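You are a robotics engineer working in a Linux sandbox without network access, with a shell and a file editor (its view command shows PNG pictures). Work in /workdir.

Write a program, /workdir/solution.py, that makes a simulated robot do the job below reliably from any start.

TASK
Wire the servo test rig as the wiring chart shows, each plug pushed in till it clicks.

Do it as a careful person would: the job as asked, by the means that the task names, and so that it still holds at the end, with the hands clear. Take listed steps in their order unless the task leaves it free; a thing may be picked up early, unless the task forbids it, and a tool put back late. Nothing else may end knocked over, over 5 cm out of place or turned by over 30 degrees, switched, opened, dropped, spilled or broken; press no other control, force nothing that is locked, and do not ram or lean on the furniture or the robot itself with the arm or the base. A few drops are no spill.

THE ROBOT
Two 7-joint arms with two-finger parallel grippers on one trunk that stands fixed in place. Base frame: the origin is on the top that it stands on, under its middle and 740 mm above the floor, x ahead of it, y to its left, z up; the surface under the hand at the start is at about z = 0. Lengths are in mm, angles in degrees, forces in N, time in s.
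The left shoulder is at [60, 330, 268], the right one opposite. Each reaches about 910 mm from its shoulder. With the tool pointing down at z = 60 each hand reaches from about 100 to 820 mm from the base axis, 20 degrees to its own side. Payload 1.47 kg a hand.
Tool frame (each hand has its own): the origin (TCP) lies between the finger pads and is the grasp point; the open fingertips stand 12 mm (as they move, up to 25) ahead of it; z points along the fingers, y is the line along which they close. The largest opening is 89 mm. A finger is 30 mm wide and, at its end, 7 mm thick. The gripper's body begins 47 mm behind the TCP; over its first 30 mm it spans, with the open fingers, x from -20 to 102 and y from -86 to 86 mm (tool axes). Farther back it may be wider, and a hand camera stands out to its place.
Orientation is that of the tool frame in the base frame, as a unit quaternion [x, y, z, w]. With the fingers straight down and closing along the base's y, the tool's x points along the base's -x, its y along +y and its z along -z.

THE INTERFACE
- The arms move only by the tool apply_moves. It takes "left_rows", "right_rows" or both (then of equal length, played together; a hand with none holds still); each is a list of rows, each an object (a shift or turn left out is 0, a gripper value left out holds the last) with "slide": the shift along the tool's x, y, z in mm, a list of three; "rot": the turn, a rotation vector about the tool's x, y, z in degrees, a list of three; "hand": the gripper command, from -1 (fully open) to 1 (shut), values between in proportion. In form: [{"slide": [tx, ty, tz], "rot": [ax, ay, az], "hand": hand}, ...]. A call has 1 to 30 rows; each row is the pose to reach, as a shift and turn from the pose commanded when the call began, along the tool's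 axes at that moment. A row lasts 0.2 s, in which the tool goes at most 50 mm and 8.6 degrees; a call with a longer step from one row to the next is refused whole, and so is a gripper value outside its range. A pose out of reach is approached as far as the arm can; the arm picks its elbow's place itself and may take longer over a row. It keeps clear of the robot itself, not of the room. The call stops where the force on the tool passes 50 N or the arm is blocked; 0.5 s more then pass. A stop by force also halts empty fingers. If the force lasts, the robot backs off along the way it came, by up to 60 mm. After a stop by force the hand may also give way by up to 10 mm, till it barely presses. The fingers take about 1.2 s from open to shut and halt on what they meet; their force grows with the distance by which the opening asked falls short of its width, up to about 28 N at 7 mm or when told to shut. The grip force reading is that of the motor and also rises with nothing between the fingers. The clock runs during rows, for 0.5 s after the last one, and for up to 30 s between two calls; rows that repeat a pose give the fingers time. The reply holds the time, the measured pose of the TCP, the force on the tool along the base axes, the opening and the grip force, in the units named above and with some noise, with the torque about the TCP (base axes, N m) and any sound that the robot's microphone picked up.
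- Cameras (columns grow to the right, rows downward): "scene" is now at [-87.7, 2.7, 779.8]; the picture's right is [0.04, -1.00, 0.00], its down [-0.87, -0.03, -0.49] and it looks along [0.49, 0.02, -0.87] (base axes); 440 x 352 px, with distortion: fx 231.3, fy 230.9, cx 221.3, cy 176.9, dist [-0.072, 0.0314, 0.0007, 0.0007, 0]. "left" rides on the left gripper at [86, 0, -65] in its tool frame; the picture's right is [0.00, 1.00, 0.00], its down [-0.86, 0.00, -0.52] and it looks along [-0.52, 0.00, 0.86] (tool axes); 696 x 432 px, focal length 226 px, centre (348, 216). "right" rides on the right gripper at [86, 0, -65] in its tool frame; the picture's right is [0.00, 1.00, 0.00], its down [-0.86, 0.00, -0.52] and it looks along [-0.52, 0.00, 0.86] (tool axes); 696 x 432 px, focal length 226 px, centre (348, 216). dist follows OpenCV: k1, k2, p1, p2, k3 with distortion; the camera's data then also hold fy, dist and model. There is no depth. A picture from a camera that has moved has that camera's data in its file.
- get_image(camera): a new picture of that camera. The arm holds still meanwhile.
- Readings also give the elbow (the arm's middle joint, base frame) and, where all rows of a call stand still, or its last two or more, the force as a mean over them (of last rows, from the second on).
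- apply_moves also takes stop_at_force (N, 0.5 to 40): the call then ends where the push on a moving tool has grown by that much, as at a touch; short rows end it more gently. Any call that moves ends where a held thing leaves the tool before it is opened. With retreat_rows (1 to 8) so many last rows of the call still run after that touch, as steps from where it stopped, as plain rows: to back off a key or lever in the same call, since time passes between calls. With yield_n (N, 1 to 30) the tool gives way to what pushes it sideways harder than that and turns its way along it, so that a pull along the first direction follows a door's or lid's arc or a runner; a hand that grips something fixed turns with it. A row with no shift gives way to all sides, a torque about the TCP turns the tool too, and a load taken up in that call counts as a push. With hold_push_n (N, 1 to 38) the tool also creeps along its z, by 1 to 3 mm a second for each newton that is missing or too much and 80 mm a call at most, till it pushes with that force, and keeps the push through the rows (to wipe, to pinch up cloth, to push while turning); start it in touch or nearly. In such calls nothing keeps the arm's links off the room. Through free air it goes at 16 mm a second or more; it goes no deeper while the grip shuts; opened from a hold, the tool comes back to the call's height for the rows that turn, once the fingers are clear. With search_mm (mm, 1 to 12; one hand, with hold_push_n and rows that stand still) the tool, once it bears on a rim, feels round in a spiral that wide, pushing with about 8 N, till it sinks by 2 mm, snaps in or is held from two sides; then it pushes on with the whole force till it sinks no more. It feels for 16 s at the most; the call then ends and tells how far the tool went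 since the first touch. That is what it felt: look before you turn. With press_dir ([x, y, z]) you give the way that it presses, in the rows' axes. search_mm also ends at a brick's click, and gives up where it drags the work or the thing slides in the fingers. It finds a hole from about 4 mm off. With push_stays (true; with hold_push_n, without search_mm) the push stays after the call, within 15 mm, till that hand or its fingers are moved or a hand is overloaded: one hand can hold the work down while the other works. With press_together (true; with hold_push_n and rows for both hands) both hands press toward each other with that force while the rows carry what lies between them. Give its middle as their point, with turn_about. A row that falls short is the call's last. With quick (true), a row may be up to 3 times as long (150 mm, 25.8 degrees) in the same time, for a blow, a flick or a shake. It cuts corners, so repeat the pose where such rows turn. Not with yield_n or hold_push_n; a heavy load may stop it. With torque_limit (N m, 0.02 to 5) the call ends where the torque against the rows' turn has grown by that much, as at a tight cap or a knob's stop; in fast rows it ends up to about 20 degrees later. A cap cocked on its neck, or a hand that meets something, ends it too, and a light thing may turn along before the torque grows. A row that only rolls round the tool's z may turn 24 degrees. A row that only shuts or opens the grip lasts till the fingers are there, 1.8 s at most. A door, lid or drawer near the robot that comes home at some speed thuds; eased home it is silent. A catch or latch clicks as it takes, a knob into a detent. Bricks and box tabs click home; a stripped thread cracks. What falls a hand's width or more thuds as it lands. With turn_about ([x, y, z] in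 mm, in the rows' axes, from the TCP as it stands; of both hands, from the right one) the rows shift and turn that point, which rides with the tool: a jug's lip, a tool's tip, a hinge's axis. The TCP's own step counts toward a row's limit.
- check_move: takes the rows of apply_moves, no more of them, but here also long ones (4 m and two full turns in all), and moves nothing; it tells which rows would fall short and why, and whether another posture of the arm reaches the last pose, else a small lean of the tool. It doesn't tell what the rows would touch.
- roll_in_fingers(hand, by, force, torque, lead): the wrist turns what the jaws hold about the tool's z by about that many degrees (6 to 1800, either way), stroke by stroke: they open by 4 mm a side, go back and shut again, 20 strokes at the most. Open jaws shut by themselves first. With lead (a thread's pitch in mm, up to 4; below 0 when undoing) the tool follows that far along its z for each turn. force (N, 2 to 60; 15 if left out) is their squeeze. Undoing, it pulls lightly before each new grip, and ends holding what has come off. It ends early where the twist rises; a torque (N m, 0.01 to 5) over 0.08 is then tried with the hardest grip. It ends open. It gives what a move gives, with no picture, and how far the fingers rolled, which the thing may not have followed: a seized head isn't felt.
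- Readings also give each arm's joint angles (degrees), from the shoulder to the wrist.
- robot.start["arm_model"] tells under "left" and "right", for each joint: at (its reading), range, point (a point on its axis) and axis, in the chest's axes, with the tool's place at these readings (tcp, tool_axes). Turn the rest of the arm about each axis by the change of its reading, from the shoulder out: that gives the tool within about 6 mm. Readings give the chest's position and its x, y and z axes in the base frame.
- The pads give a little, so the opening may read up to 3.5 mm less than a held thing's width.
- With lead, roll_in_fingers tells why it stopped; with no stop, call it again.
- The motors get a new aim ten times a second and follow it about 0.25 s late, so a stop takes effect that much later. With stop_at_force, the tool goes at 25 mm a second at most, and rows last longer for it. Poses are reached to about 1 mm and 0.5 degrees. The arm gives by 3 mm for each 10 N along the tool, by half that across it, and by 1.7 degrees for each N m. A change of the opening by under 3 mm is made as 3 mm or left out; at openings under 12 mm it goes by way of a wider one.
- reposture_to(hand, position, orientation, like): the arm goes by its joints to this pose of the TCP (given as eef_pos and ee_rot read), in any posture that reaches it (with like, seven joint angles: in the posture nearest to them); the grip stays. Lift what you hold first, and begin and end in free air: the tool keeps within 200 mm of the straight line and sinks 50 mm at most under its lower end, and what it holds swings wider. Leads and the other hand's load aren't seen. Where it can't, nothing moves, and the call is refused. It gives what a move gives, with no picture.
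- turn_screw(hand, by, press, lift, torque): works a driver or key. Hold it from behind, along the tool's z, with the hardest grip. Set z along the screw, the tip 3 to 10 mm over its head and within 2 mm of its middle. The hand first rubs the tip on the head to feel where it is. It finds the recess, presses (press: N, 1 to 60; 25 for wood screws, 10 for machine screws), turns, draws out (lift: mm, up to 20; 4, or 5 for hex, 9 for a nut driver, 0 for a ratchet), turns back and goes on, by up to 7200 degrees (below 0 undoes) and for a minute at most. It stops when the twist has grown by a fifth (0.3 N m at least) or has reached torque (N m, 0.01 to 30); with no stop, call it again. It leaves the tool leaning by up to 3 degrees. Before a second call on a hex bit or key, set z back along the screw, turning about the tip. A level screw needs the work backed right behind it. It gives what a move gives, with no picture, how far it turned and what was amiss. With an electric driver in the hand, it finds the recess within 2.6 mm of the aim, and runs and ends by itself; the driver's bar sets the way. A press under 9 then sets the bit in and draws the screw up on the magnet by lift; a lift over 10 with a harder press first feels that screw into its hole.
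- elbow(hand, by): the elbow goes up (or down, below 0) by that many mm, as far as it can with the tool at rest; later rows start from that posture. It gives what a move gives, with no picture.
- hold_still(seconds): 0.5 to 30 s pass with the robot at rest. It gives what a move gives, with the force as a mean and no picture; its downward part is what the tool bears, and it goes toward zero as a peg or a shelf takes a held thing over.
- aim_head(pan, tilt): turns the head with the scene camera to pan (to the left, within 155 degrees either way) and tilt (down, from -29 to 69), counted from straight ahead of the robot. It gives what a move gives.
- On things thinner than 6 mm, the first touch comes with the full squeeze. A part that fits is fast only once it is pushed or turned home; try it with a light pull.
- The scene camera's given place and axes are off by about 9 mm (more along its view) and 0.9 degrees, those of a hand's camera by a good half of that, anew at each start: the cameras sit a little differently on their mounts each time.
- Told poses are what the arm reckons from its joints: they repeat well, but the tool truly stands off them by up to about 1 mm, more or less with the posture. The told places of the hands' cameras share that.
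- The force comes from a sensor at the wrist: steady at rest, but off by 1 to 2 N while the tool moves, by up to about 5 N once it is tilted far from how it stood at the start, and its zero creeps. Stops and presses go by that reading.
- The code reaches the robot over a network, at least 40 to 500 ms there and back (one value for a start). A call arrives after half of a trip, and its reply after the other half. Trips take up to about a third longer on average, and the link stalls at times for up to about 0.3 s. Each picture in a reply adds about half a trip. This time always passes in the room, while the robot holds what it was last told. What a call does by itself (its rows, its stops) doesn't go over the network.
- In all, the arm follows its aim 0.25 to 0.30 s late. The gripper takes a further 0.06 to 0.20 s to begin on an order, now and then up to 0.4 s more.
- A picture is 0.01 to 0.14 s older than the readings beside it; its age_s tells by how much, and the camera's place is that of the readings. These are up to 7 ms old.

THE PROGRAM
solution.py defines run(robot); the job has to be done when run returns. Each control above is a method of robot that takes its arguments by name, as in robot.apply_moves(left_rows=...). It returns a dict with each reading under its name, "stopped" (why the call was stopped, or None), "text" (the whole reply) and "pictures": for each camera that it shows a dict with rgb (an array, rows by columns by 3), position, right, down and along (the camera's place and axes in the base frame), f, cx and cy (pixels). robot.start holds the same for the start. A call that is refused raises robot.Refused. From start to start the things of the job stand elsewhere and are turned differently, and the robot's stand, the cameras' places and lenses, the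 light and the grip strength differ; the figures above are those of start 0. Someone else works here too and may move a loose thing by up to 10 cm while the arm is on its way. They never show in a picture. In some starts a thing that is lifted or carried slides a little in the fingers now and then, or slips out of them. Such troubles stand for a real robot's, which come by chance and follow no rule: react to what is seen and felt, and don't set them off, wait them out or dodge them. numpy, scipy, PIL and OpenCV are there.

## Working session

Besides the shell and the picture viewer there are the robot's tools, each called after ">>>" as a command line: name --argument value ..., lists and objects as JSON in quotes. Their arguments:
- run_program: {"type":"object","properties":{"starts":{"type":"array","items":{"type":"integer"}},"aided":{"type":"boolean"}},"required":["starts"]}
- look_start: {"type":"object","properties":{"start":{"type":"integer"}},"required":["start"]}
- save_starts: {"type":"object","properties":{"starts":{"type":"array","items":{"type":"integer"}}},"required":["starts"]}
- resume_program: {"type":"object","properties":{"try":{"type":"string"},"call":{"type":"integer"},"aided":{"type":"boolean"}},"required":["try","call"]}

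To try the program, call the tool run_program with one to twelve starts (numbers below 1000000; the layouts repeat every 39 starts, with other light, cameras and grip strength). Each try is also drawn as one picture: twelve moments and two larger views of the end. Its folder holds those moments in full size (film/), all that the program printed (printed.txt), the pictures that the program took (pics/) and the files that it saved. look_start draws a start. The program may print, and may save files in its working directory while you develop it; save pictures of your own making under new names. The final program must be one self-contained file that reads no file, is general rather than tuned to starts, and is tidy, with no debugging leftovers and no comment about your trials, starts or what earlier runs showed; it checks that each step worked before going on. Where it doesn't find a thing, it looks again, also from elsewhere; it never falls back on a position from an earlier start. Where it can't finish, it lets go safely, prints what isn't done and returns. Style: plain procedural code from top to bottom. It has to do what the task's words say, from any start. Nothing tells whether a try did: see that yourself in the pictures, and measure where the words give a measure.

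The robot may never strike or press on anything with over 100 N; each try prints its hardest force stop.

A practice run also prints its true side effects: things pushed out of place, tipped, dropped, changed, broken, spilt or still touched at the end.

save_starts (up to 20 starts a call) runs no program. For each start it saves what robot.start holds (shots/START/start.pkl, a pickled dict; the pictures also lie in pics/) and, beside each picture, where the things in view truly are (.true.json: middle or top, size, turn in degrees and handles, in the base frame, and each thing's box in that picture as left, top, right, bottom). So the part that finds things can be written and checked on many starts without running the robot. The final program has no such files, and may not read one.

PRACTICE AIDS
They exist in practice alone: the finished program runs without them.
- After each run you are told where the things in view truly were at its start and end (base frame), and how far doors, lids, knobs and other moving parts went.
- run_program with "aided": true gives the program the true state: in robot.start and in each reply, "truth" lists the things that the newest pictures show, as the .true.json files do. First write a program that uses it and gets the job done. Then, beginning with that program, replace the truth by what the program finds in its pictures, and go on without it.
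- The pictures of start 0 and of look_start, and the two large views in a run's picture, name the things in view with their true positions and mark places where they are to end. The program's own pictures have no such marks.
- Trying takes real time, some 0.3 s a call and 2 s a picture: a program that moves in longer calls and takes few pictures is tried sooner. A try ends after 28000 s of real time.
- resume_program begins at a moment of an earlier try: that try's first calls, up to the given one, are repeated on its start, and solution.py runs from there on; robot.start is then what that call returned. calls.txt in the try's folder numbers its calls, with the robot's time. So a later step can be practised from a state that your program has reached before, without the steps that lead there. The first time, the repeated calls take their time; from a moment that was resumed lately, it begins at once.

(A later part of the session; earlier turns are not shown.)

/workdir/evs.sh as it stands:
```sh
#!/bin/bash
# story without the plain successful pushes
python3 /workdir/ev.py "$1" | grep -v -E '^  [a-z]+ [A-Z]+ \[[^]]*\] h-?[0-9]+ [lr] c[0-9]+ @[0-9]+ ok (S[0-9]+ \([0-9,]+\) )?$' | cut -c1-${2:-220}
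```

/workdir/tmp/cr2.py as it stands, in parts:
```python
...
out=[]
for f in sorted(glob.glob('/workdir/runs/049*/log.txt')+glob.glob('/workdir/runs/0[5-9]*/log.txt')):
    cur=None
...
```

>>> run_program --starts '[2204,2243,2216,2184,2222,2214,2217,2212]'

```text
start 2204: the program ran to its end; ended at 1176 s after 658 calls; force stops 0; side effects: none; picture: runs/050_start2204/film.png
truly, at the start (base frame, mm): power lead middle [297.0, 76.0, 5.0]; power plug middle [400.0, 101.0, 7.0], turned -99.0 degrees; power plug middle [387.0, 22.0, 7.0], turned -99.0 degrees; bus lead middle [264.0, 169.0, 3.0]; bus plug middle [357.0, 225.0, 7.0], turned -82.0 degrees; bus plug middle [370.0, 146.0, 7.0], turned -80.0 degrees; camera lead middle [277.0, -264.0, 3.0]; camera plug middle [340.0, -178.0, 7.0], turned -59.0 degrees; camera plug middle [382.0, -247.0, 7.0], turned -59.0 degrees; power lead middle [170.0, 207.0, 4.0]; power plug middle [253.0, 275.0, 7.0], turned -73.0 degrees; power plug middle [276.0, 199.0, 8.0], turned -73.0 degrees; bus lead middle [176.0, 53.0, 3.0]; bus plug middle [285.0, 49.0, 7.0], turned -114.0 degrees; bus plug middle [253.0, -24.0, 7.0], turned -114.0 degrees; wiring chart middle [632.0, 58.0, 133.0], turned -90.0 degrees
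truly, at the end (base frame, mm): power lead middle [332.0, 159.0, 21.0]; power plug middle [428.0, 196.0, 37.0], turned -90.0 degrees; power plug middle [429.0, 123.0, 36.0], turned -90.0 degrees; bus lead middle [334.0, -47.0, 21.0]; bus plug middle [430.0, 23.0, 36.0], turned -90.0 degrees; bus plug middle [430.0, -118.0, 36.0], turned -90.0 degrees; camera lead middle [333.0, 11.0, 18.0]; camera plug middle [428.0, 73.0, 36.0], turned -90.0 degrees; camera plug middle [428.0, -51.0, 36.0], turned -90.0 degrees; power lead middle [331.0, 283.0, 23.0]; power plug middle [429.0, 328.0, 36.0], turned -71.0 degrees; power plug middle [429.0, 244.0, 36.0], turned -90.0 degrees; bus lead middle [332.0, -198.0, 19.0]; bus plug middle [430.0, -162.0, 36.0], turned -90.0 degrees; bus plug middle [430.0, -235.0, 36.0], turned -90.0 degrees; spare wheel middle [360.0, -720.0, 13.0], turned 40.0 degrees
All ten plugs have clicked home.

start 2243: the program ran to its end; ended at 1127 s after 636 calls; force stops 0; side effects: none; picture: runs/050_start2243/film.png
truly, at the start (base frame, mm): power lead middle [297.0, 76.0, 5.0]; power plug middle [400.0, 101.0, 7.0], turned -99.0 degrees; power plug middle [387.0, 22.0, 7.0], turned -99.0 degrees; bus lead middle [264.0, 169.0, 3.0]; bus plug middle [357.0, 225.0, 7.0], turned -82.0 degrees; bus plug middle [370.0, 146.0, 7.0], turned -80.0 degrees; camera lead middle [277.0, -264.0, 3.0]; camera plug middle [340.0, -178.0, 7.0], turned -59.0 degrees; camera plug middle [382.0, -247.0, 7.0], turned -59.0 degrees; power lead middle [170.0, 207.0, 4.0]; power plug middle [253.0, 275.0, 7.0], turned -73.0 degrees; power plug middle [276.0, 199.0, 8.0], turned -73.0 degrees; bus lead middle [176.0, 53.0, 3.0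]; bus plug middle [285.0, 49.0, 7.0], turned -114.0 degrees; bus plug middle [253.0, -24.0, 7.0], turned -114.0 degrees; wiring chart middle [632.0, 58.0, 133.0], turned -90.0 degrees
truly, at the end (base frame, mm): power lead middle [332.0, 159.0, 19.0]; power plug middle [429.0, 196.0, 36.0], turned -90.0 degrees; power plug middle [429.0, 123.0, 36.0], turned -90.0 degrees; bus lead middle [334.0, -46.0, 21.0]; bus plug middle [430.0, 23.0, 36.0], turned -90.0 degrees; bus plug middle [430.0, -118.0, 36.0], turned -90.0 degrees; camera lead middle [333.0, 12.0, 18.0]; camera plug middle [429.0, 73.0, 36.0], turned -90.0 degrees; camera plug middle [428.0, -51.0, 36.0], turned -91.0 degrees; power lead middle [332.0, 286.0, 19.0]; power plug middle [429.0, 328.0, 36.0], turned -90.0 degrees; power plug middle [429.0, 244.0, 36.0], turned -90.0 degrees; bus lead middle [332.0, -198.0, 18.0]; bus plug middle [430.0, -162.0, 36.0], turned -90.0 degrees; bus plug middle [430.0, -235.0, 36.0], turned -90.0 degrees; spare wheel middle [360.0, -720.0, 13.0], turned 40.0 degrees
All ten plugs have clicked home.

start 2216: the program ran to its end; ended at 1011 s after 520 calls; force stops 0; side effects: none; picture: runs/050_start2216/film.png
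truly, at the start (base frame, mm): power lead middle [288.0, 76.0, 4.0]; power plug middle [388.0, 124.0, 7.0], turned -93.0 degrees; power plug middle [384.0, 44.0, 7.0], turned -93.0 degrees; bus lead middle [283.0, 129.0, 3.0]; bus plug middle [384.0, 170.0, 7.0], turned -90.0 degrees; bus plug middle [385.0, 90.0, 7.0], turned -90.0 degrees; camera lead middle [266.0, -355.0, 3.0]; camera plug middle [327.0, -268.0, 7.0], turned -57.0 degrees; camera plug middle [371.0, -335.0, 7.0], turned -57.0 degrees; power lead middle [206.0, 182.0, 4.0]; power plug middle [310.0, 204.0, 7.0], turned -101.0 degrees; power plug middle [296.0, 125.0, 8.0], turned -101.0 degrees; bus lead middle [231.0, -154.0, 3.0]; bus plug middle [328.0, -104.0, 7.0], turned -84.0 degrees; bus plug middle [336.0, -183.0, 7.0], turned -84.0 degrees; wiring chart middle [625.0, 0.0, 133.0], turned -90.0 degrees
truly, at the end (base frame, mm): power lead middle [333.0, 96.0, 20.0]; power plug middle [429.0, 146.0, 36.0], turned -90.0 degrees; power plug middle [429.0, 73.0, 36.0], turned -90.0 degrees; bus lead middle [335.0, -98.0, 20.0]; bus plug middle [430.0, -27.0, 36.0], turned -90.0 degrees; bus plug middle [430.0, -168.0, 36.0], turned -90.0 degrees; camera lead middle [333.0, -39.0, 18.0]; camera plug middle [428.0, 23.0, 36.0], turned -90.0 degrees; camera plug middle [429.0, -101.0, 36.0], turned -90.0 degrees; power lead middle [332.0, 236.0, 20.0]; power plug middle [429.0, 278.0, 36.0], turned -90.0 degrees; power plug middle [428.0, 194.0, 37.0], turned -90.0 degrees; bus lead middle [332.0, -248.0, 19.0]; bus plug middle [430.0, -212.0, 36.0], turned -90.0 degrees; bus plug middle [430.0, -285.0, 36.0], turned -90.0 degrees; spare wheel middle [360.0, -770.0, 13.0], turned 40.0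 degrees
All ten plugs have clicked home.

start 2184: the program ran to its end; ended at 964 s after 576 calls; force stops 0; side effects: none; picture: runs/050_start2184/film.png
truly, at the start (base frame, mm): power lead middle [257.0, 71.0, 3.0]; power plug middle [363.0, 88.0, 7.0], turned -103.0 degrees; power plug middle [345.0, 10.0, 7.0], turned -103.0 degrees; bus lead middle [233.0, 224.0, 4.0]; bus plug middle [343.0, 212.0, 8.0], turned -119.0 degrees; bus plug middle [301.0, 143.0, 7.0], turned -117.0 degrees; camera lead middle [216.0, -237.0, 3.0]; camera plug middle [291.0, -160.0, 7.0], turned -66.0 degrees; camera plug middle [323.0, -234.0, 7.0], turned -66.0 degrees; power lead middle [228.0, 240.0, 5.0]; power plug middle [262.0, 333.0, 7.0], turned -50.0 degrees; power plug middle [344.0, 275.0, 7.0], turned -60.0 degrees; bus lead middle [290.0, -72.0, 3.0]; bus plug middle [394.0, -42.0, 7.0], turned -96.0 degrees; bus plug middle [387.0, -122.0, 7.0], turned -96.0 degrees; wiring chart middle [625.0, 50.0, 133.0], turned -90.0 degrees
truly, at the end (base frame, mm): power lead middle [332.0, 160.0, 19.0]; power plug middle [429.0, 196.0, 36.0], turned -90.0 degrees; power plug middle [429.0, 123.0, 36.0], turned -90.0 degrees; bus lead middle [335.0, -45.0, 21.0]; bus plug middle [430.0, 23.0, 36.0], turned -90.0 degrees; bus plug middle [430.0, -118.0, 36.0], turned -90.0 degrees; camera lead middle [333.0, 11.0, 18.0]; camera plug middle [428.0, 73.0, 36.0], turned -90.0 degrees; camera plug middle [428.0, -51.0, 36.0], turned -90.0 degrees; power lead middle [332.0, 286.0, 19.0]; power plug middle [429.0, 328.0, 37.0], turned -90.0 degrees; power plug middle [429.0, 244.0, 36.0], turned -90.0 degrees; bus lead middle [332.0, -197.0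, 18.0]; bus plug middle [430.0, -162.0, 36.0], turned -90.0 degrees; bus plug middle [430.0, -235.0, 36.0], turned -90.0 degrees; spare wheel middle [360.0, -720.0, 13.0], turned 40.0 degrees
All ten plugs have clicked home.

start 2222: the program ran to its end; ended at 854 s after 526 calls; force stops 0; side effects: none; picture: runs/050_start2222/film.png
truly, at the start (base frame, mm): power lead middle [250.0, -23.0, 3.0]; power plug middle [345.0, 27.0, 7.0], turned -84.0 degrees; power plug middle [353.0, -53.0, 7.0], turned -84.0 degrees; bus lead middle [282.0, 142.0, 3.0]; bus plug middle [389.0, 158.0, 7.0], turned -103.0 degrees; bus plug middle [371.0, 80.0, 7.0], turned -103.0 degrees; camera lead middle [180.0, -186.0, 3.0]; camera plug middle [269.0, -127.0, 7.0], turned -79.0 degrees; camera plug middle [285.0, -206.0, 7.0], turned -79.0 degrees; power lead middle [266.0, 343.0, 3.0]; power plug middle [373.0, 341.0, 7.0], turned -113.0 degrees; power plug middle [341.0, 268.0, 7.0], turned -113.0 degrees; bus lead middle [296.0, -135.0, 3.0]; bus plug middle [400.0, -104.0, 7.0], turned -95.0 degrees; bus plug middle [393.0, -184.0, 7.0], turned -95.0 degrees; wiring chart middle [625.0, 0.0, 133.0], turned -90.0 degrees
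truly, at the end (base frame, mm): power lead middle [332.0, 110.0, 19.0]; power plug middle [429.0, 146.0, 36.0], turned -90.0 degrees; power plug middle [429.0, 73.0, 36.0], turned -90.0 degrees; bus lead middle [334.0, -97.0, 21.0]; bus plug middle [431.0, -27.0, 36.0], turned -90.0 degrees; bus plug middle [430.0, -168.0, 36.0], turned -90.0 degrees; camera lead middle [333.0, -39.0, 18.0]; camera plug middle [429.0, 23.0, 36.0], turned -90.0 degrees; camera plug middle [428.0, -101.0, 36.0], turned -90.0 degrees; power lead middle [332.0, 236.0, 19.0]; power plug middle [429.0, 278.0, 36.0], turned -90.0 degrees; power plug middle [429.0, 194.0, 36.0], turned -90.0 degrees; bus lead middle [332.0, -248.0, 19.0]; bus plug middle [430.0, -212.0, 36.0], turned -90.0 degrees; bus plug middle [430.0, -285.0, 36.0], turned -90.0 degrees; spare wheel middle [360.0, -770.0, 13.0], turned 40.0 degrees
All ten plugs have clicked home.

start 2214: the program ran to its end; ended at 904 s after 516 calls; force stops 0; side effects: none; picture: runs/050_start2214/film.png
truly, at the start (base frame, mm): power lead middle [284.0, 37.0, 3.0]; power plug middle [391.0, 32.0, 7.0], turned -111.0 degrees; power plug middle [360.0, -35.0, 7.0], turned -113.0 degrees; bus lead middle [238.0, 162.0, 3.0]; bus plug middle [352.0, 178.0, 7.0], turned -95.0 degrees; bus plug middle [322.0, 134.0, 7.0], turned -81.0 degrees; camera lead middle [266.0, -303.0, 3.0]; camera plug middle [360.0, -253.0, 7.0], turned -84.0 degrees; camera plug middle [369.0, -332.0, 7.0], turned -84.0 degrees; power lead middle [281.0, 255.0, 3.0]; power plug middle [374.0, 309.0, 7.0], turned -82.0 degrees; power plug middle [385.0, 230.0, 7.0], turned -82.0 degrees; bus lead middle [291.0, -100.0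, 3.0]; bus plug middle [399.0, -84.0, 7.0], turned -103.0 degrees; bus plug middle [381.0, -161.0, 7.0], turned -103.0 degrees; wiring chart middle [627.0, -4.0, 133.0], turned -91.0 degrees
truly, at the end (base frame, mm): power lead middle [332.0, 111.0, 19.0]; power plug middle [429.0, 146.0, 36.0], turned -90.0 degrees; power plug middle [429.0, 73.0, 36.0], turned -90.0 degrees; bus lead middle [335.0, -94.0, 20.0]; bus plug middle [431.0, -27.0, 36.0], turned -90.0 degrees; bus plug middle [430.0, -168.0, 36.0], turned -90.0 degrees; camera lead middle [333.0, -39.0, 18.0]; camera plug middle [428.0, 23.0, 36.0], turned -89.0 degrees; camera plug middle [429.0, -101.0, 36.0], turned -90.0 degrees; power lead middle [332.0, 236.0, 19.0]; power plug middle [429.0, 278.0, 36.0], turned -90.0 degrees; power plug middle [429.0, 194.0, 36.0], turned -90.0 degrees; bus lead middle [332.0, -248.0, 19.0]; bus plug middle [430.0, -212.0, 36.0], turned -90.0 degrees; bus plug middle [430.0, -285.0, 36.0], turned -90.0 degrees; spare wheel middle [360.0, -770.0, 13.0], turned 40.0 degrees
All ten plugs have clicked home.

start 2217: the program ran to its end; ended at 1377 s after 739 calls; force stops 0; side effects: none; picture: runs/050_start2217/film.png
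truly, at the start (base frame, mm): power lead middle [285.0, -25.0, 3.0]; power plug middle [372.0, 36.0, 7.0], turned -77.0 degrees; power plug middle [390.0, -42.0, 7.0], turned -77.0 degrees; bus lead middle [244.0, 115.0, 3.0]; bus plug middle [339.0, 168.0, 7.0], turned -82.0 degrees; bus plug middle [349.0, 89.0, 7.0], turned -82.0 degrees; camera lead middle [205.0, -158.0, 4.0]; camera plug middle [305.0, -119.0, 7.0], turned -91.0 degrees; camera plug middle [303.0, -200.0, 7.0], turned -91.0 degrees; power lead middle [253.0, 220.0, 3.0]; power plug middle [328.0, 296.0, 7.0], turned -67.0 degrees; power plug middle [359.0, 222.0, 7.0], turned -67.0 degrees; bus lead middle [264.0, -120.0, 3.0]; bus plug middle [365.0, -82.0, 7.0], turned -91.0 degrees; bus plug middle [363.0, -162.0, 7.0], turned -91.0 degrees; wiring chart middle [625.0, 0.0, 133.0], turned -90.0 degrees
truly, at the end (base frame, mm): power lead middle [332.0, 110.0, 19.0]; power plug middle [429.0, 146.0, 36.0], turned -90.0 degrees; power plug middle [429.0, 73.0, 36.0], turned -90.0 degrees; bus lead middle [334.0, -97.0, 21.0]; bus plug middle [430.0, -27.0, 36.0], turned -90.0 degrees; bus plug middle [430.0, -168.0, 37.0], turned -90.0 degrees; camera lead middle [333.0, -39.0, 18.0]; camera plug middle [428.0, 23.0, 36.0], turned -90.0 degrees; camera plug middle [429.0, -101.0, 36.0], turned -90.0 degrees; power lead middle [332.0, 236.0, 20.0]; power plug middle [429.0, 278.0, 36.0], turned -90.0 degrees; power plug middle [428.0, 194.0, 37.0], turned -90.0 degrees; bus lead middle [331.0, -249.0, 24.0]; bus plug middle [431.0, -285.0, 36.0], turned 90.0 degrees; bus plug middle [430.0, -212.0, 36.0], turned 90.0 degrees; spare wheel middle [360.0, -770.0, 13.0], turned 40.0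 degrees
All ten plugs have clicked home.

start 2212: the program ran to its end; ended at 843 s after 516 calls; force stops 0; side effects: none; picture: runs/050_start2212/film.png
truly, at the start (base frame, mm): power lead middle [242.0, 10.0, 3.0]; power plug middle [345.0, 37.0, 7.0], turned -97.0 degrees; power plug middle [335.0, -42.0, 7.0], turned -97.0 degrees; bus lead middle [267.0, 134.0, 3.0]; bus plug middle [371.0, 163.0, 7.0], turned -97.0 degrees; bus plug middle [362.0, 83.0, 7.0], turned -97.0 degrees; camera lead middle [268.0, -216.0, 4.0]; camera plug middle [376.0, -220.0, 8.0], turned -110.0 degrees; camera plug middle [342.0, -291.0, 7.0], turned -115.0 degrees; power lead middle [214.0, 237.0, 3.0]; power plug middle [311.0, 283.0, 7.0], turned -87.0 degrees; power plug middle [315.0, 203.0, 7.0], turned -87.0 degrees; bus lead middle [288.0, -156.0, 4.0]; bus plug middle [375.0, -86.0, 7.0], turned -70.0 degrees; bus plug middle [391.0, -159.0, 7.0], turned -69.0 degrees; wiring chart middle [625.0, 0.0, 133.0], turned -90.0 degrees
truly, at the end (base frame, mm): power lead middle [332.0, 110.0, 19.0]; power plug middle [429.0, 146.0, 36.0], turned -90.0 degrees; power plug middle [429.0, 73.0, 36.0], turned -90.0 degrees; bus lead middle [334.0, -97.0, 21.0]; bus plug middle [430.0, -27.0, 36.0], turned -90.0 degrees; bus plug middle [430.0, -168.0, 36.0], turned -90.0 degrees; camera lead middle [333.0, -39.0, 18.0]; camera plug middle [428.0, 23.0, 36.0], turned -90.0 degrees; camera plug middle [428.0, -101.0, 36.0], turned -90.0 degrees; power lead middle [332.0, 235.0, 19.0]; power plug middle [429.0, 278.0, 36.0], turned -90.0 degrees; power plug middle [429.0, 194.0, 36.0], turned -89.0 degrees; bus lead middle [332.0, -245.0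, 19.0]; bus plug middle [430.0, -212.0, 36.0], turned -90.0 degrees; bus plug middle [430.0, -285.0, 36.0], turned -90.0 degrees; spare wheel middle [360.0, -770.0, 13.0], turned 40.0 degrees
All ten plugs have clicked home.
```

```bash
cd /workdir; n=$(ls runs | tail -1 | cut -c1-3); ./evs.sh "${n}_*" 240 | head -100; sed -i "s#glob.glob('/workdir/runs/049\*/log.txt')+##" tmp/cr2.py; python3 tmp/cr2.py 2>/dev/null | head -8
```

```text
== 050_start2184
S19 (5,27) 
  pinch yellow 53 right 0 [230 -68] -98 [ 247 -564] -95 @24 S26 (5,27) 
  pinch yellow -38 left -16 [247 265] 154 [140 -25] 225 @31 S33 (5,23) 
  pinch yellow 51 right 0 [132 -92] -55 [ 247 -429] -85 @38 S40 (5,16) 
  shoulder OUT [ 397 -504] h6 r c176 @93 push#510[6.5,-0.7,3.3] push#516[5.6,-0.4,2.7] ok 
  ## All ten plugs have clicked home.
== 050_start2204
S19 (5,4) 
  pinch yellow 53 right 0 [121 75] -116 [ 247 -565] -95 @24 S26 (5,8) 
  pinch yellow 42 right 1 [207 151] -257 [ 243 -431] -272 @31 S33 (4,6) S39 (4,5) gapsNone,None@45 S46 (4,6) S52 (4,5) gapsNone,None@58 S59 (4,4) S65 (4,5) 
  battery OUT [249 288] h25 l c153 @70 WIDTH#314:13.9 ok 
  ## All ten plugs have clicked home.
== 050_start2212
S19 (5,5) 
  pinch yellow 50 right 6 [ 248 -201] -33 [ 223 -622] -80 @24 S26 (5,5) 
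  pinch yellow 53 right 0 [207 138] -101 [ 248 -480] -95 @31 S33 (5,8) 
  ## All ten plugs have clicked home.
== 050_start2214
S19 (5,7) 
  pinch yellow 53 right 0 [232 -88] -107 [ 248 -615] -95 @24 S26 (5,7) 
  pinch yellow 46 right 7 [178 140] -240 [ 206 -507] -247 @31 S33 (5,10) 
  ## All ten plugs have clicked home.
== 050_start2216
S19 (5,13) 
  pinch yellow 53 right 0 [ 172 -164] -84 [ 247 -615] -95 @24 ELBOW#104 ELBOW#105 S26 (5,13) 
  pinch yellow 39 right -9 [243 165] -143 [ 180 -485] -108 @31 S33 (5,15) 
  stop IN [300 136] h-52 l c84 @41 push#210[5.8,0.3,2.5] ok S46 (4,9) 
  ## All ten plugs have clicked home.
== 050_start2217
S19 (5,11) 
  pinch yellow 50 right 6 [ 212 -149] -50 [ 224 -622] -80 @24 S26 (4,7) S32 (4,7) 
  pinch yellow 53 right 0 [184 104] -265 [ 248 -480] -275 @37 S39 (4,14) S45 (4,7) 
  stop IN [363 224] h0 l c63 @53 push#256[3.1,-0.1,0.6] ok S58 (3,11) S64 (3,7) 
  pinch red 10 left -29 [357 -2] -35 [322 66] 0 @72 gaps0.5,None@74 
  controller POWER [374  54] h-19 l c33 @75 ok S79 (2,13) S85 (2,6) 
  camera USB [ 310 -183] h-69 r c68 @93 ok S97 (1,11) S103 (1,6) 
  shoulder IN [ 315 -234] h-65 r c64 @111 ok S115 (0,0) S121 (0,0) 
  pinch yellow -73 right 0 [ 234 -579] -133 [ 248 -570] -285 @126 gapsNone,None@128 S129 (1,8) 
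  ## All ten plugs have clicked home.
== 050_start2222
S19 (5,17) 
  pinch yellow 48 right 7 [ 246 -162] -47 [ 222 -623] -77 @24 S26 (5,15) 
  pinch yellow 53 right 0 [225 154] -108 [ 250 -480] -95 @31 S33 (5,19) 
  ## All ten plugs have clicked home.
== 050_start2243
S19 (5,4) 
  pinch yellow 53 right 0 [120 74] -113 [ 247 -566] -95 @24 S26 (5,15) 
  pinch yellow 39 right 7 [224 127] -29 [ 218 -439] -78 @31 S33 (4,23) S39 (4,19) gapsNone,None@45 S46 (4,21) S52 (4,19) gapsNone,None@58 S59 (5,22) 
  ## All ten plugs have clicked home.
18 [0 1 0 0 2 6 8 1]
050_2214 yellow 7 r 180 141 24.6 119 21 [3.6, 3.2, 2.8, 2.4, 0.8]
050_2217 yellow 0 r 186 104 25.0 95 19 [3.6, 3.2, 2.9, 2.3]
050_2222 yellow 7 r 248 -161 25.8 -47 19 [3.6, 3.3, 2.7, 2.4]
050_2222 yellow 0 r 225 154 25.6 -108 20 [3.6, 3.3, 3.3, 3.3, 2.7]
050_2214 yellow 0 r 233 -88 24.9 -107 19 [3.6, 3.2, 3.2, 2.8]
050_2204 yellow 0 r 122 74 25.1 -116 21 [3.6, 3.1, 3.1, 3.1, 2.9]
050_2204 yellow 1 r 209 152 25.0 102 19 [3.6, 3.1, 3.1, 2.9]
```

```bash
cd /workdir; cat mk.sh; wc -l src/*; cat src/10_head.py src/20_move.py src/30_rig.py
```

```text
#!/bin/bash
cd /workdir; cat src/*.py $1 dev.py > solution.py; python3 -m py_compile solution.py
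  163 src/10_head.py
  151 src/20_move.py
   82 src/30_rig.py
   24 src/35_cal.py
   62 src/40_map.py
  242 src/45_leads.py
  286 src/50_handle.py
  139 src/60_job.py
 1149 total
"""Wire the servo test rig as its chart shows.

The program finds the rig, calibrates both hand cameras on its sockets, maps the leads, lays aside
those that would end up under a plugged one, and then plugs the leads in the order of the chart.
Lengths are in mm and angles in degrees, in the robot's base frame.
"""
from itertools import product

import cv2
import numpy as np
from scipy.interpolate import interp1d
from scipy.ndimage import map_coordinates, uniform_filter1d
from scipy.optimize import least_squares
from scipy.spatial.distance import cdist
from scipy.spatial.transform import Rotation

# The rig: each socket's place to the left of the rig's middle, and the colour of its lead.
SOCKETS = {
    "battery OUT": (278.0, "red"),
    "stop IN": (194.0, "red"),
    "stop OUT": (146.0, "red"),
    "controller POWER": (73.0, "red"),
    "controller CAMERA": (23.0, "black"),
    "controller BUS": (-27.0, "yellow"),
    "camera USB": (-101.0, "black"),
    "shoulder IN": (-168.0, "yellow"),
    "shoulder OUT": (-212.0, "yellow"),
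    "elbow IN": (-285.0, "yellow"),
}
CHART = [
    ("battery OUT", "stop IN"),
    ("stop OUT", "controller POWER"),
    ("controller CAMERA", "camera USB"),
    ("controller BUS", "shoulder IN"),
    ("shoulder OUT", "elbow IN"),
]
SOCKET_HEIGHT = 36.0
HOLE = {"red": (3.05, None), "black": (6.4, 2.6), "yellow": (6.2, 4.4)}  # radius, or half width and height

# The leads.
PLUG_LENGTH, PLUG_WIDTH, PLUG_HEIGHT = 27.0, 16.5, 14.0
BOOT_END = 24.0  # from the middle of a plug's body back to where the bare cable begins
NOSE = {"red": 10.5, "black": 9.5, "yellow": 14.0}
CABLE_LENGTH = 325.0
HANG = 205.0  # from the tool down to the plugs' tips when a lead hangs by its middle
WORST_TRACE = 45.0

HANDS = ("left", "right")
SIDE = {"left": 1, "right": -1}
OTHER = {"left": "right", "right": "left"}
SHOULDER = {"left": np.array([60.0, 330.0]), "right": np.array([60.0, -330.0])}
REACH = 720.0  # of a tool that points down, from the foot of its shoulder
CAMERA_PLACE = np.array([86.0, 0.0, -65.0])
CAMERA_AXES = Rotation.from_euler("zy", [90, -31.1], degrees=True).as_matrix()

RIG_HALF_LENGTH = 315.0
WORK_AREA = (430.0, -730.0)  # the clear part of the table, to the left of the rig's middle
MAP_LEVEL = 3.0
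TRAVEL_HEIGHT = 190.0
HOVER_HEIGHT = 110.0
CARRY_HEIGHT = 85.0
LEANING_ELBOW = 525.0  # the height of the elbow for a push straight ahead of the shoulder
TOUCH_HEIGHT = 25.0  # of the tool with the fingertips on the table
GRASP_HEIGHT = 30.0  # of the tool on a plug, with room for a cable under the fingertips
GRASP_BACK = 4.5  # from the middle of the plug's body
SURVEY = (-640, -470, -290, -100, 90, 280)  # the views of the table, to the left of the rig's middle
HOMES = (240, 20, -230, -495, -630)  # where each line's lead can wait without being in the way of an earlier one
# Views of the sockets: distance from the rig's face, place along it, height, yaw and pitch of the tool.
CALIBRATION_VIEWS = [(95, 80, 170, 0, 0), (95, 220, 170, 0, 0), (50, 220, 110, 0, 30), (55, 200, 110, 25, 20),
                     (55, 220, 65, 0, 0), (55, 70, 65, 0, 0), (55, 110, 110, -25, 20), (50, 60, 110, 0, 30),
                     (95, 20, 120, 0, 0)]

robot = None
state = {}  # the latest readings
heard = []  # the sounds so far
parked = set()  # the hands that are out of the way
tool_angles = {hand: np.zeros(3) for hand in HANDS}  # hand: yaw (counted through full turns), pitch and roll
mounts = {hand: np.zeros(6) for hand in HANDS}  # hand: its camera's shift and turn off the nominal mount
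seated = set()  # the sockets whose plug has clicked home
missed = []  # the places where a plug or a cable could not be taken
laid_aside = []  # the lines whose lead has been moved out of the way, once for each time
rigs = {}  # hand: x, y and yaw of the middle of the rig's face, as that hand sees it


class Unfinished(Exception):
    """The job cannot be taken any further."""


# ---------------------------------------------------------------- geometry


def toward(yaw):
    return np.array([np.cos(np.radians(yaw)), np.sin(np.radians(yaw))])


def yaw_of(vector):
    return np.degrees(np.arctan2(vector[1], vector[0]))


def wrap(angle):
    return (angle + 180) % 360 - 180


def orient(yaw, pitch=0.0, roll=0.0):
    """Tool axes with the fingers down and the camera looking toward yaw."""
    return Rotation.from_euler("ZYX", [yaw, -pitch, roll], degrees=True).as_matrix() @ np.diag([-1.0, 1.0, -1.0])


def by_rig(rig, back, left):
    """The point that lies so far back from the rig's face and so far left of its middle."""
    return rig[:2] - back * toward(rig[2]) + left * toward(rig[2] + 90)


def from_rig(rig, points):
    """How far back from the rig's face and how far left of its middle the points lie."""
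    offset = np.asarray(points)[..., :2] - rig[:2]
    return -offset @ toward(rig[2]), offset @ toward(rig[2] + 90)


def socket_place(rig, name):
    return np.r_[by_rig(rig, 0, SOCKETS[name][0]), SOCKET_HEIGHT]


def project(picture, points):
    offset = np.asarray(points, float) - picture["position"]
    depth = np.maximum(offset @ picture["along"], 1.0)
    x, y = offset @ picture["right"] / depth, offset @ picture["down"] / depth
    if picture.get("dist") is not None:
        k1, k2, p1, p2, k3 = picture["dist"]
        r2 = x * x + y * y
        scale = 1 + r2 * (k1 + r2 * (k2 + r2 * k3))
        x, y = x * scale + 2 * p1 * x * y + p2 * (r2 + 2 * x * x), y * scale + p1 * (r2 + 2 * y * y) + 2 * p2 * x * y
    return np.stack([x * picture["f"] + picture["cx"], y * picture.get("fy", picture["f"]) + picture["cy"]], -1)


def resample(picture, points, image=None):
    """What the picture shows at a grid of points; zero outside it."""
    pixels = project(picture, points).astype(np.float32)
    image = picture["rgb"].astype(np.float32) if image is None else image
    return cv2.remap(image, pixels[..., 0], pixels[..., 1], cv2.INTER_CUBIC)


def plane(origin, row_step, column_step, rows, columns):
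    row, column = np.mgrid[:rows, :columns]
    return np.asarray(origin) + row[..., None] * np.asarray(row_step) + column[..., None] * np.asarray(column_step)


def mounted(picture, mount):
    """A hand camera's picture, with the camera placed by the tool's pose and the given mount."""
    axes = picture["tool"] @ Rotation.from_rotvec(mount[3:], degrees=True).as_matrix() @ CAMERA_AXES
    position = picture["tcp"] + picture["tool"] @ (CAMERA_PLACE + mount[:3])
    return dict(picture, position=position, right=axes[:, 0], down=axes[:, 1], along=axes[:, 2])


def peak(scores):
    """Row and column of the highest score, between the pixels."""
    row, column = np.unravel_index(scores.argmax(), scores.shape)
    if not (0 < row < scores.shape[0] - 1 and 0 < column < scores.shape[1] - 1):
        return None
    cuts = scores[row - 1:row + 2, column], scores[row, column - 1:column + 2]
    return np.array([row, column]) + [0.5 * (a - c) / min(a - 2 * b + c, -1e-9) for a, b, c in cuts]


# ---------------------------------------------------------------- moving the arms


def listen(reply):
    heard.extend(line for line in reply["text"].split("\n") if line.startswith("heard"))
    return reply


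def note(reply):
    state.update(listen(reply))
    for hand in HANDS:
        yaw, pitch, roll = Rotation.from_matrix(pose(hand)[1] @ orient(0)).as_euler("ZYX", degrees=True)
        tool_angles[hand] = np.array([tool_angles[hand][0] + wrap(yaw - tool_angles[hand][0]), -pitch, roll])
    return reply


def pose(hand):
    return np.array(state[hand + "_eef_pos"], float), Rotation.from_quat(state[hand + "_ee_rot"]).as_matrix()


def twist(hand, place, yaw):
    """The tool's turn off pointing away from the shoulder. The last joint runs from 0 to 360 of it."""
    return SIDE[hand] * (yaw - yaw_of(place[:2] - SHOULDER[hand]))


def arm_room(hand, poses):
    """How easily the arm takes these (place, yaw) poses in one go, and the full turns to add to the yaws."""
    options = []
    for turns in (0, 360, -360):
        room = []
        for place, yaw in poses:
            distance, turned = np.linalg.norm(place[:2] - SHOULDER[hand]), twist(hand, place, yaw + turns)
            height = place[2] if len(place) == 3 else TRAVEL_HEIGHT
            room += [turned + 40, 384 - turned - 2 * max(0, 240 - distance), distance - 185, (REACH - np.hypot(distance, height + 15)) / 3,
                     np.linalg.norm(place[:2] - SHOULDER[OTHER[hand]]) - 210,
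                     np.linalg.norm(place[:2] - 105 * toward(yaw) - SHOULDER[OTHER[hand]]) - 160]
        options.append((min(room), turns))
    return max(options, key=lambda option: option[0])


def rows_through(hand, poses):
    position, axes = pose(hand)
    return [{"slide": (axes.T @ (p[:3] - position)).tolist(),
             "rot": Rotation.from_matrix(axes.T @ orient(*p[3:])).as_rotvec(degrees=True).tolist()} for p in poses]


def steps_along(hand, way, step, turn):
    """Cut a way of (x, y, z, yaw, pitch, roll) points into short steps; angles left out are 0."""
    steps, last = [], np.r_[pose(hand)[0], tool_angles[hand]]
    for point in way:
        point = np.r_[point, np.zeros(6 - len(point))]
        count = np.ceil(max(1, np.linalg.norm((point - last)[:3]) / step, np.linalg.norm((point - last)[3:]) / turn))
        steps += [last + (point - last) * k / count for k in np.arange(1, count + 1)]
        last = point
    return steps


def follow(hand, steps, **options):
    """Play the steps as the rows of one call. True if the tool came to the last one."""
    reply = note(robot.apply_moves(**{hand + "_rows": rows_through(hand, steps)}, **options))
    miss = np.r_[pose(hand)[0], tool_angles[hand]] - steps[-1]
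    return not reply["stopped"] and np.linalg.norm(miss[:3]) < 6 and np.linalg.norm(miss[3:]) < 4


def glide(hand, way, step=35.0, **options):
    """Move the tool along straight lines through the points. True if it came to the last one."""
    steps = steps_along(hand, way, step, 7.5)
    steps.append(steps[-1])
    return all(follow(hand, steps[first:first + 20], **options) for first in range(0, len(steps), 20))


def sweep(hand, way, pace=2.5):
    """Like glide, with round corners and a gentle start and stop, so that a hanging lead does not swing.

    The pace is the mean number of 5 mm steps in a row, 6 at most.
    """
    steps = np.array([np.r_[pose(hand)[0], tool_angles[hand]]] + steps_along(hand, way, 5.0, 0.9))
    steps = uniform_filter1d(np.pad(steps, ((5, 5), (0, 0)), "edge"), 11, axis=0, mode="nearest")
    marks = np.linspace(0, len(steps) - 1, len(steps) // 180 + 2)
    ease = (1 - np.cos(np.linspace(0, np.pi, min(31, int(marks[1] / pace) + 2))[1:])) / 2
    return all(follow(hand, interp1d(np.arange(len(steps)), steps, axis=0)(first + ease * (last - first)))
               for first, last in zip(marks, marks[1:]))


def to_height(hand, height=HOVER_HEIGHT):
    glide(hand, [[*pose(hand)[0][:2], height, *tool_angles[hand]]])


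def can_follow(hand, way):
    steps = steps_along(hand, way, 200.0, 30.0)
    return "fall short" not in robot.check_move(**{hand + "_rows": rows_through(hand, steps[:30])})["text"]


def reposture(hand, position, yaw):
    """Move by the joints. The elbow stays up; near the shoulder it leans outward, so that the tool can come down."""
    bearing = -SIDE[hand] * yaw_of(position[:2] - SHOULDER[hand])
    lean = 30 * (np.linalg.norm(position[:2] - SHOULDER[hand]) < 240)
    like = [bearing + 0.6 * lean, -10, -lean, 130, 0, 60, twist(hand, position, yaw) - 180 + 0.6 * lean]
    try:
        note(robot.reposture_to(hand=hand, position=[float(v) for v in position], like=[float(v) for v in like],
                                orientation=Rotation.from_matrix(orient(yaw)).as_quat().tolist()))
    except robot.Refused:
        return False
    tool_angles[hand][0] = yaw + wrap(tool_angles[hand][0] - yaw)
    return np.linalg.norm(pose(hand)[0] - position) < 6


def travel(hand, place, height, yaw):
    """Take the empty hand over a place, well above the table and with the elbow up."""
    if OTHER[hand] not in parked:
        park(OTHER[hand])
    parked.discard(hand)
    return hop(hand, place, height, yaw)


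def hop(hand, place, height, yaw):
    """Swing the arm round its shoulder to over a place, then set the tool's turn and height."""
    if pose(hand)[0][2] < TRAVEL_HEIGHT - 20:
        to_height(hand, TRAVEL_HEIGHT)
    start, goal = pose(hand)[0], np.r_[place[:2], max(height, TRAVEL_HEIGHT)]
    turned = twist(hand, goal, yaw)
    first, last = ([np.linalg.norm(point[:2] - SHOULDER[hand]), yaw_of(point[:2] - SHOULDER[hand]), point[2], np.clip(angle, 25, 335)]
                   for point, angle in ((start, state[hand + "_joint angles"][6] + 180), (goal, turned)))
    for distance, bearing, level, angle in np.linspace(first, last, 2 + int(np.linalg.norm(goal - start) / 300))[1:]:
        arrived = reposture(hand, np.r_[SHOULDER[hand] + distance * toward(bearing), level], bearing + SIDE[hand] * angle)
    if not arrived or (last[3] == turned and height == goal[2]):
        return arrived
    return glide(hand, [[*goal, yaw], [*goal[:2], height, yaw]])


def park(hand):
    place = SHOULDER[hand] + 290 * toward(SIDE[hand] * 50)
    hop(hand, place, 300, SIDE[hand] * 110)
    parked.add(hand)


def fingers(hand, opening):
    """Open or shut the fingers, and tell the width that they come to."""
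    if opening == 0 or abs(state[hand + "_gripper_width"] - opening) > 3:
        note(robot.apply_moves(**{hand + "_rows": [{"hand": 1 - opening / 44.5}]}))
    return state[hand + "_gripper_width"]


def look(hand):
    note(robot.hold_still(seconds=0.5))
    picture = listen(robot.get_image(camera=hand))["pictures"][hand]
    u, _, v = np.linalg.svd(np.stack([picture["right"], picture["down"], picture["along"]], 1))
    picture = dict(picture, tool=u @ v @ CAMERA_AXES.T, tcp=pose(hand)[0], opening=state[hand + "_gripper_width"])
    return mounted(picture, mounts[hand])


# ---------------------------------------------------------------- seeing the rig


def find_rig(picture):
    """Rough place of the rig, from the blue battery and the green elbow module at its ends."""
    points = plane([200, -700, 38], [3, 0, 0], [0, 3, 0], 140, 470)
    image = resample(picture, points)
    image /= np.median(image[image.min(2) > 0], axis=0)
    red, green, blue = image.transpose(2, 0, 1)
    ends = []
    for mask in ((blue > 1.6 * red + 0.1) & (blue > 1.25 * green), (green > 1.4 * red + 0.04) & (green > 1.12 * blue)):
        mask = cv2.morphologyEx(mask.astype(np.uint8), cv2.MORPH_CLOSE, np.ones((5, 5)))
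        count, labels, stats, _ = cv2.connectedComponentsWithStats(mask)
        if count < 2 or stats[1:, 4].max() < 200:
            return None
        hull = cv2.convexHull(points[labels == 1 + stats[1:, 4].argmax()][:, :2].astype(np.float32))
        moments = cv2.moments(hull)
        ends.append(np.array([moments["m10"], moments["m01"]]) / moments["m00"])
    battery, elbow = SOCKETS["battery OUT"][0], SOCKETS["elbow IN"][0]
    if abs(np.linalg.norm(ends[0] - ends[1]) - (battery - elbow)) > 50:
        return None
    yaw = yaw_of(ends[0] - ends[1]) - 90
    return np.r_[by_rig(np.r_[(ends[0] + ends[1]) / 2, yaw], 37, -(battery + elbow) / 2), yaw]


def socket_pattern(colour):
    """The hole and the bright rim of a socket at 4 px a mm, as two orthogonal patterns."""
    up, across = np.mgrid[-144:145, -176:177] / 16
    width, height = HOLE[colour]
    distance = np.hypot(across, up) - width if height is None else np.maximum(abs(across) - width, abs(up) - height)
    parts = [cv2.GaussianBlur(part.astype(np.float32), (0, 0), 7)[::4, ::4]
             for part in (distance < 0, (distance >= 0) & (distance < 0.9))]
    basis, mixture = np.linalg.qr(np.stack([(part - part.mean()).ravel() for part in parts], 1))
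    return basis.T.reshape(2, *parts[0].shape).astype(np.float32), np.linalg.inv(mixture)


def find_socket(picture, rig, name, radius):
    """The pixel at which the picture shows the socket, if it does so within radius of its expected place."""
    right, down = np.r_[toward(rig[2] - 90), 0], np.array([0, 0, -1.0])
    centre = socket_place(rig, name)
    corners = project(picture, [centre + a * 13 * right + b * 10 * down for a in (-1, 1) for b in (-1, 1)])
    if corners.min() < 2 or (corners > np.array(picture["rgb"].shape[1::-1]) - 3).any():
        return None
    origin = centre - (11 + radius) * right - (9 + radius) * down
    grey = resample(picture, plane(origin, down / 4, right / 4, 8 * (9 + radius) + 1, 8 * (11 + radius) + 1)).mean(2)
    patterns, unmix = socket_pattern(SOCKETS[name][1])
    matches = np.array([cv2.matchTemplate(grey, pattern, cv2.TM_CCOEFF_NORMED) for pattern in patterns])
    hole, rim = np.tensordot(unmix, matches, 1)
    scores = (matches ** 2).sum(0) * (rim > hole)
    spot = peak(scores)
    if spot is None or scores.max() < 0.5:
        return None
    return project(picture, centre + (spot[0] / 4 - radius) * down + (spot[1] / 4 - radius) * right)


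def fit_rig(pictures, rig):
    """Fit the camera's mount and the rig's place to the sockets in a hand's pictures."""
    guess = np.r_[np.zeros(6), rig]
    for radius in (16, 8, 3):
        found = []
        for picture in pictures:
            view = mounted(picture, guess[:6])
            near = [name for name in SOCKETS if abs(socket_place(guess[6:], name)[1] - view["position"][1]) < 150]
            pixels = {name: find_socket(view, guess[6:], name, radius) for name in near}
            pixels = {name: pixel for name, pixel in pixels.items() if pixel is not None}
            if pixels:
                found.append((picture, pixels))
        if len(found) < 4:
            return None

        def misses(values):
            parts = [project(mounted(picture, values[:6]), [socket_place(values[6:], name) for name in pixels])
                     - list(pixels.values()) for picture, pixels in found]
            return np.r_[np.concatenate(parts).ravel(), values[:3] / 40, values[3:6] / 4]

        fit = least_squares(misses, guess, loss="soft_l1" if radius > 10 else "cauchy", f_scale=0.5)
        guess = fit.x
    if (abs(fit.fun[:-6]).reshape(-1, 2).max(1) < 1).sum() < 12:
        return None
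    return guess[:6], guess[6:]
```

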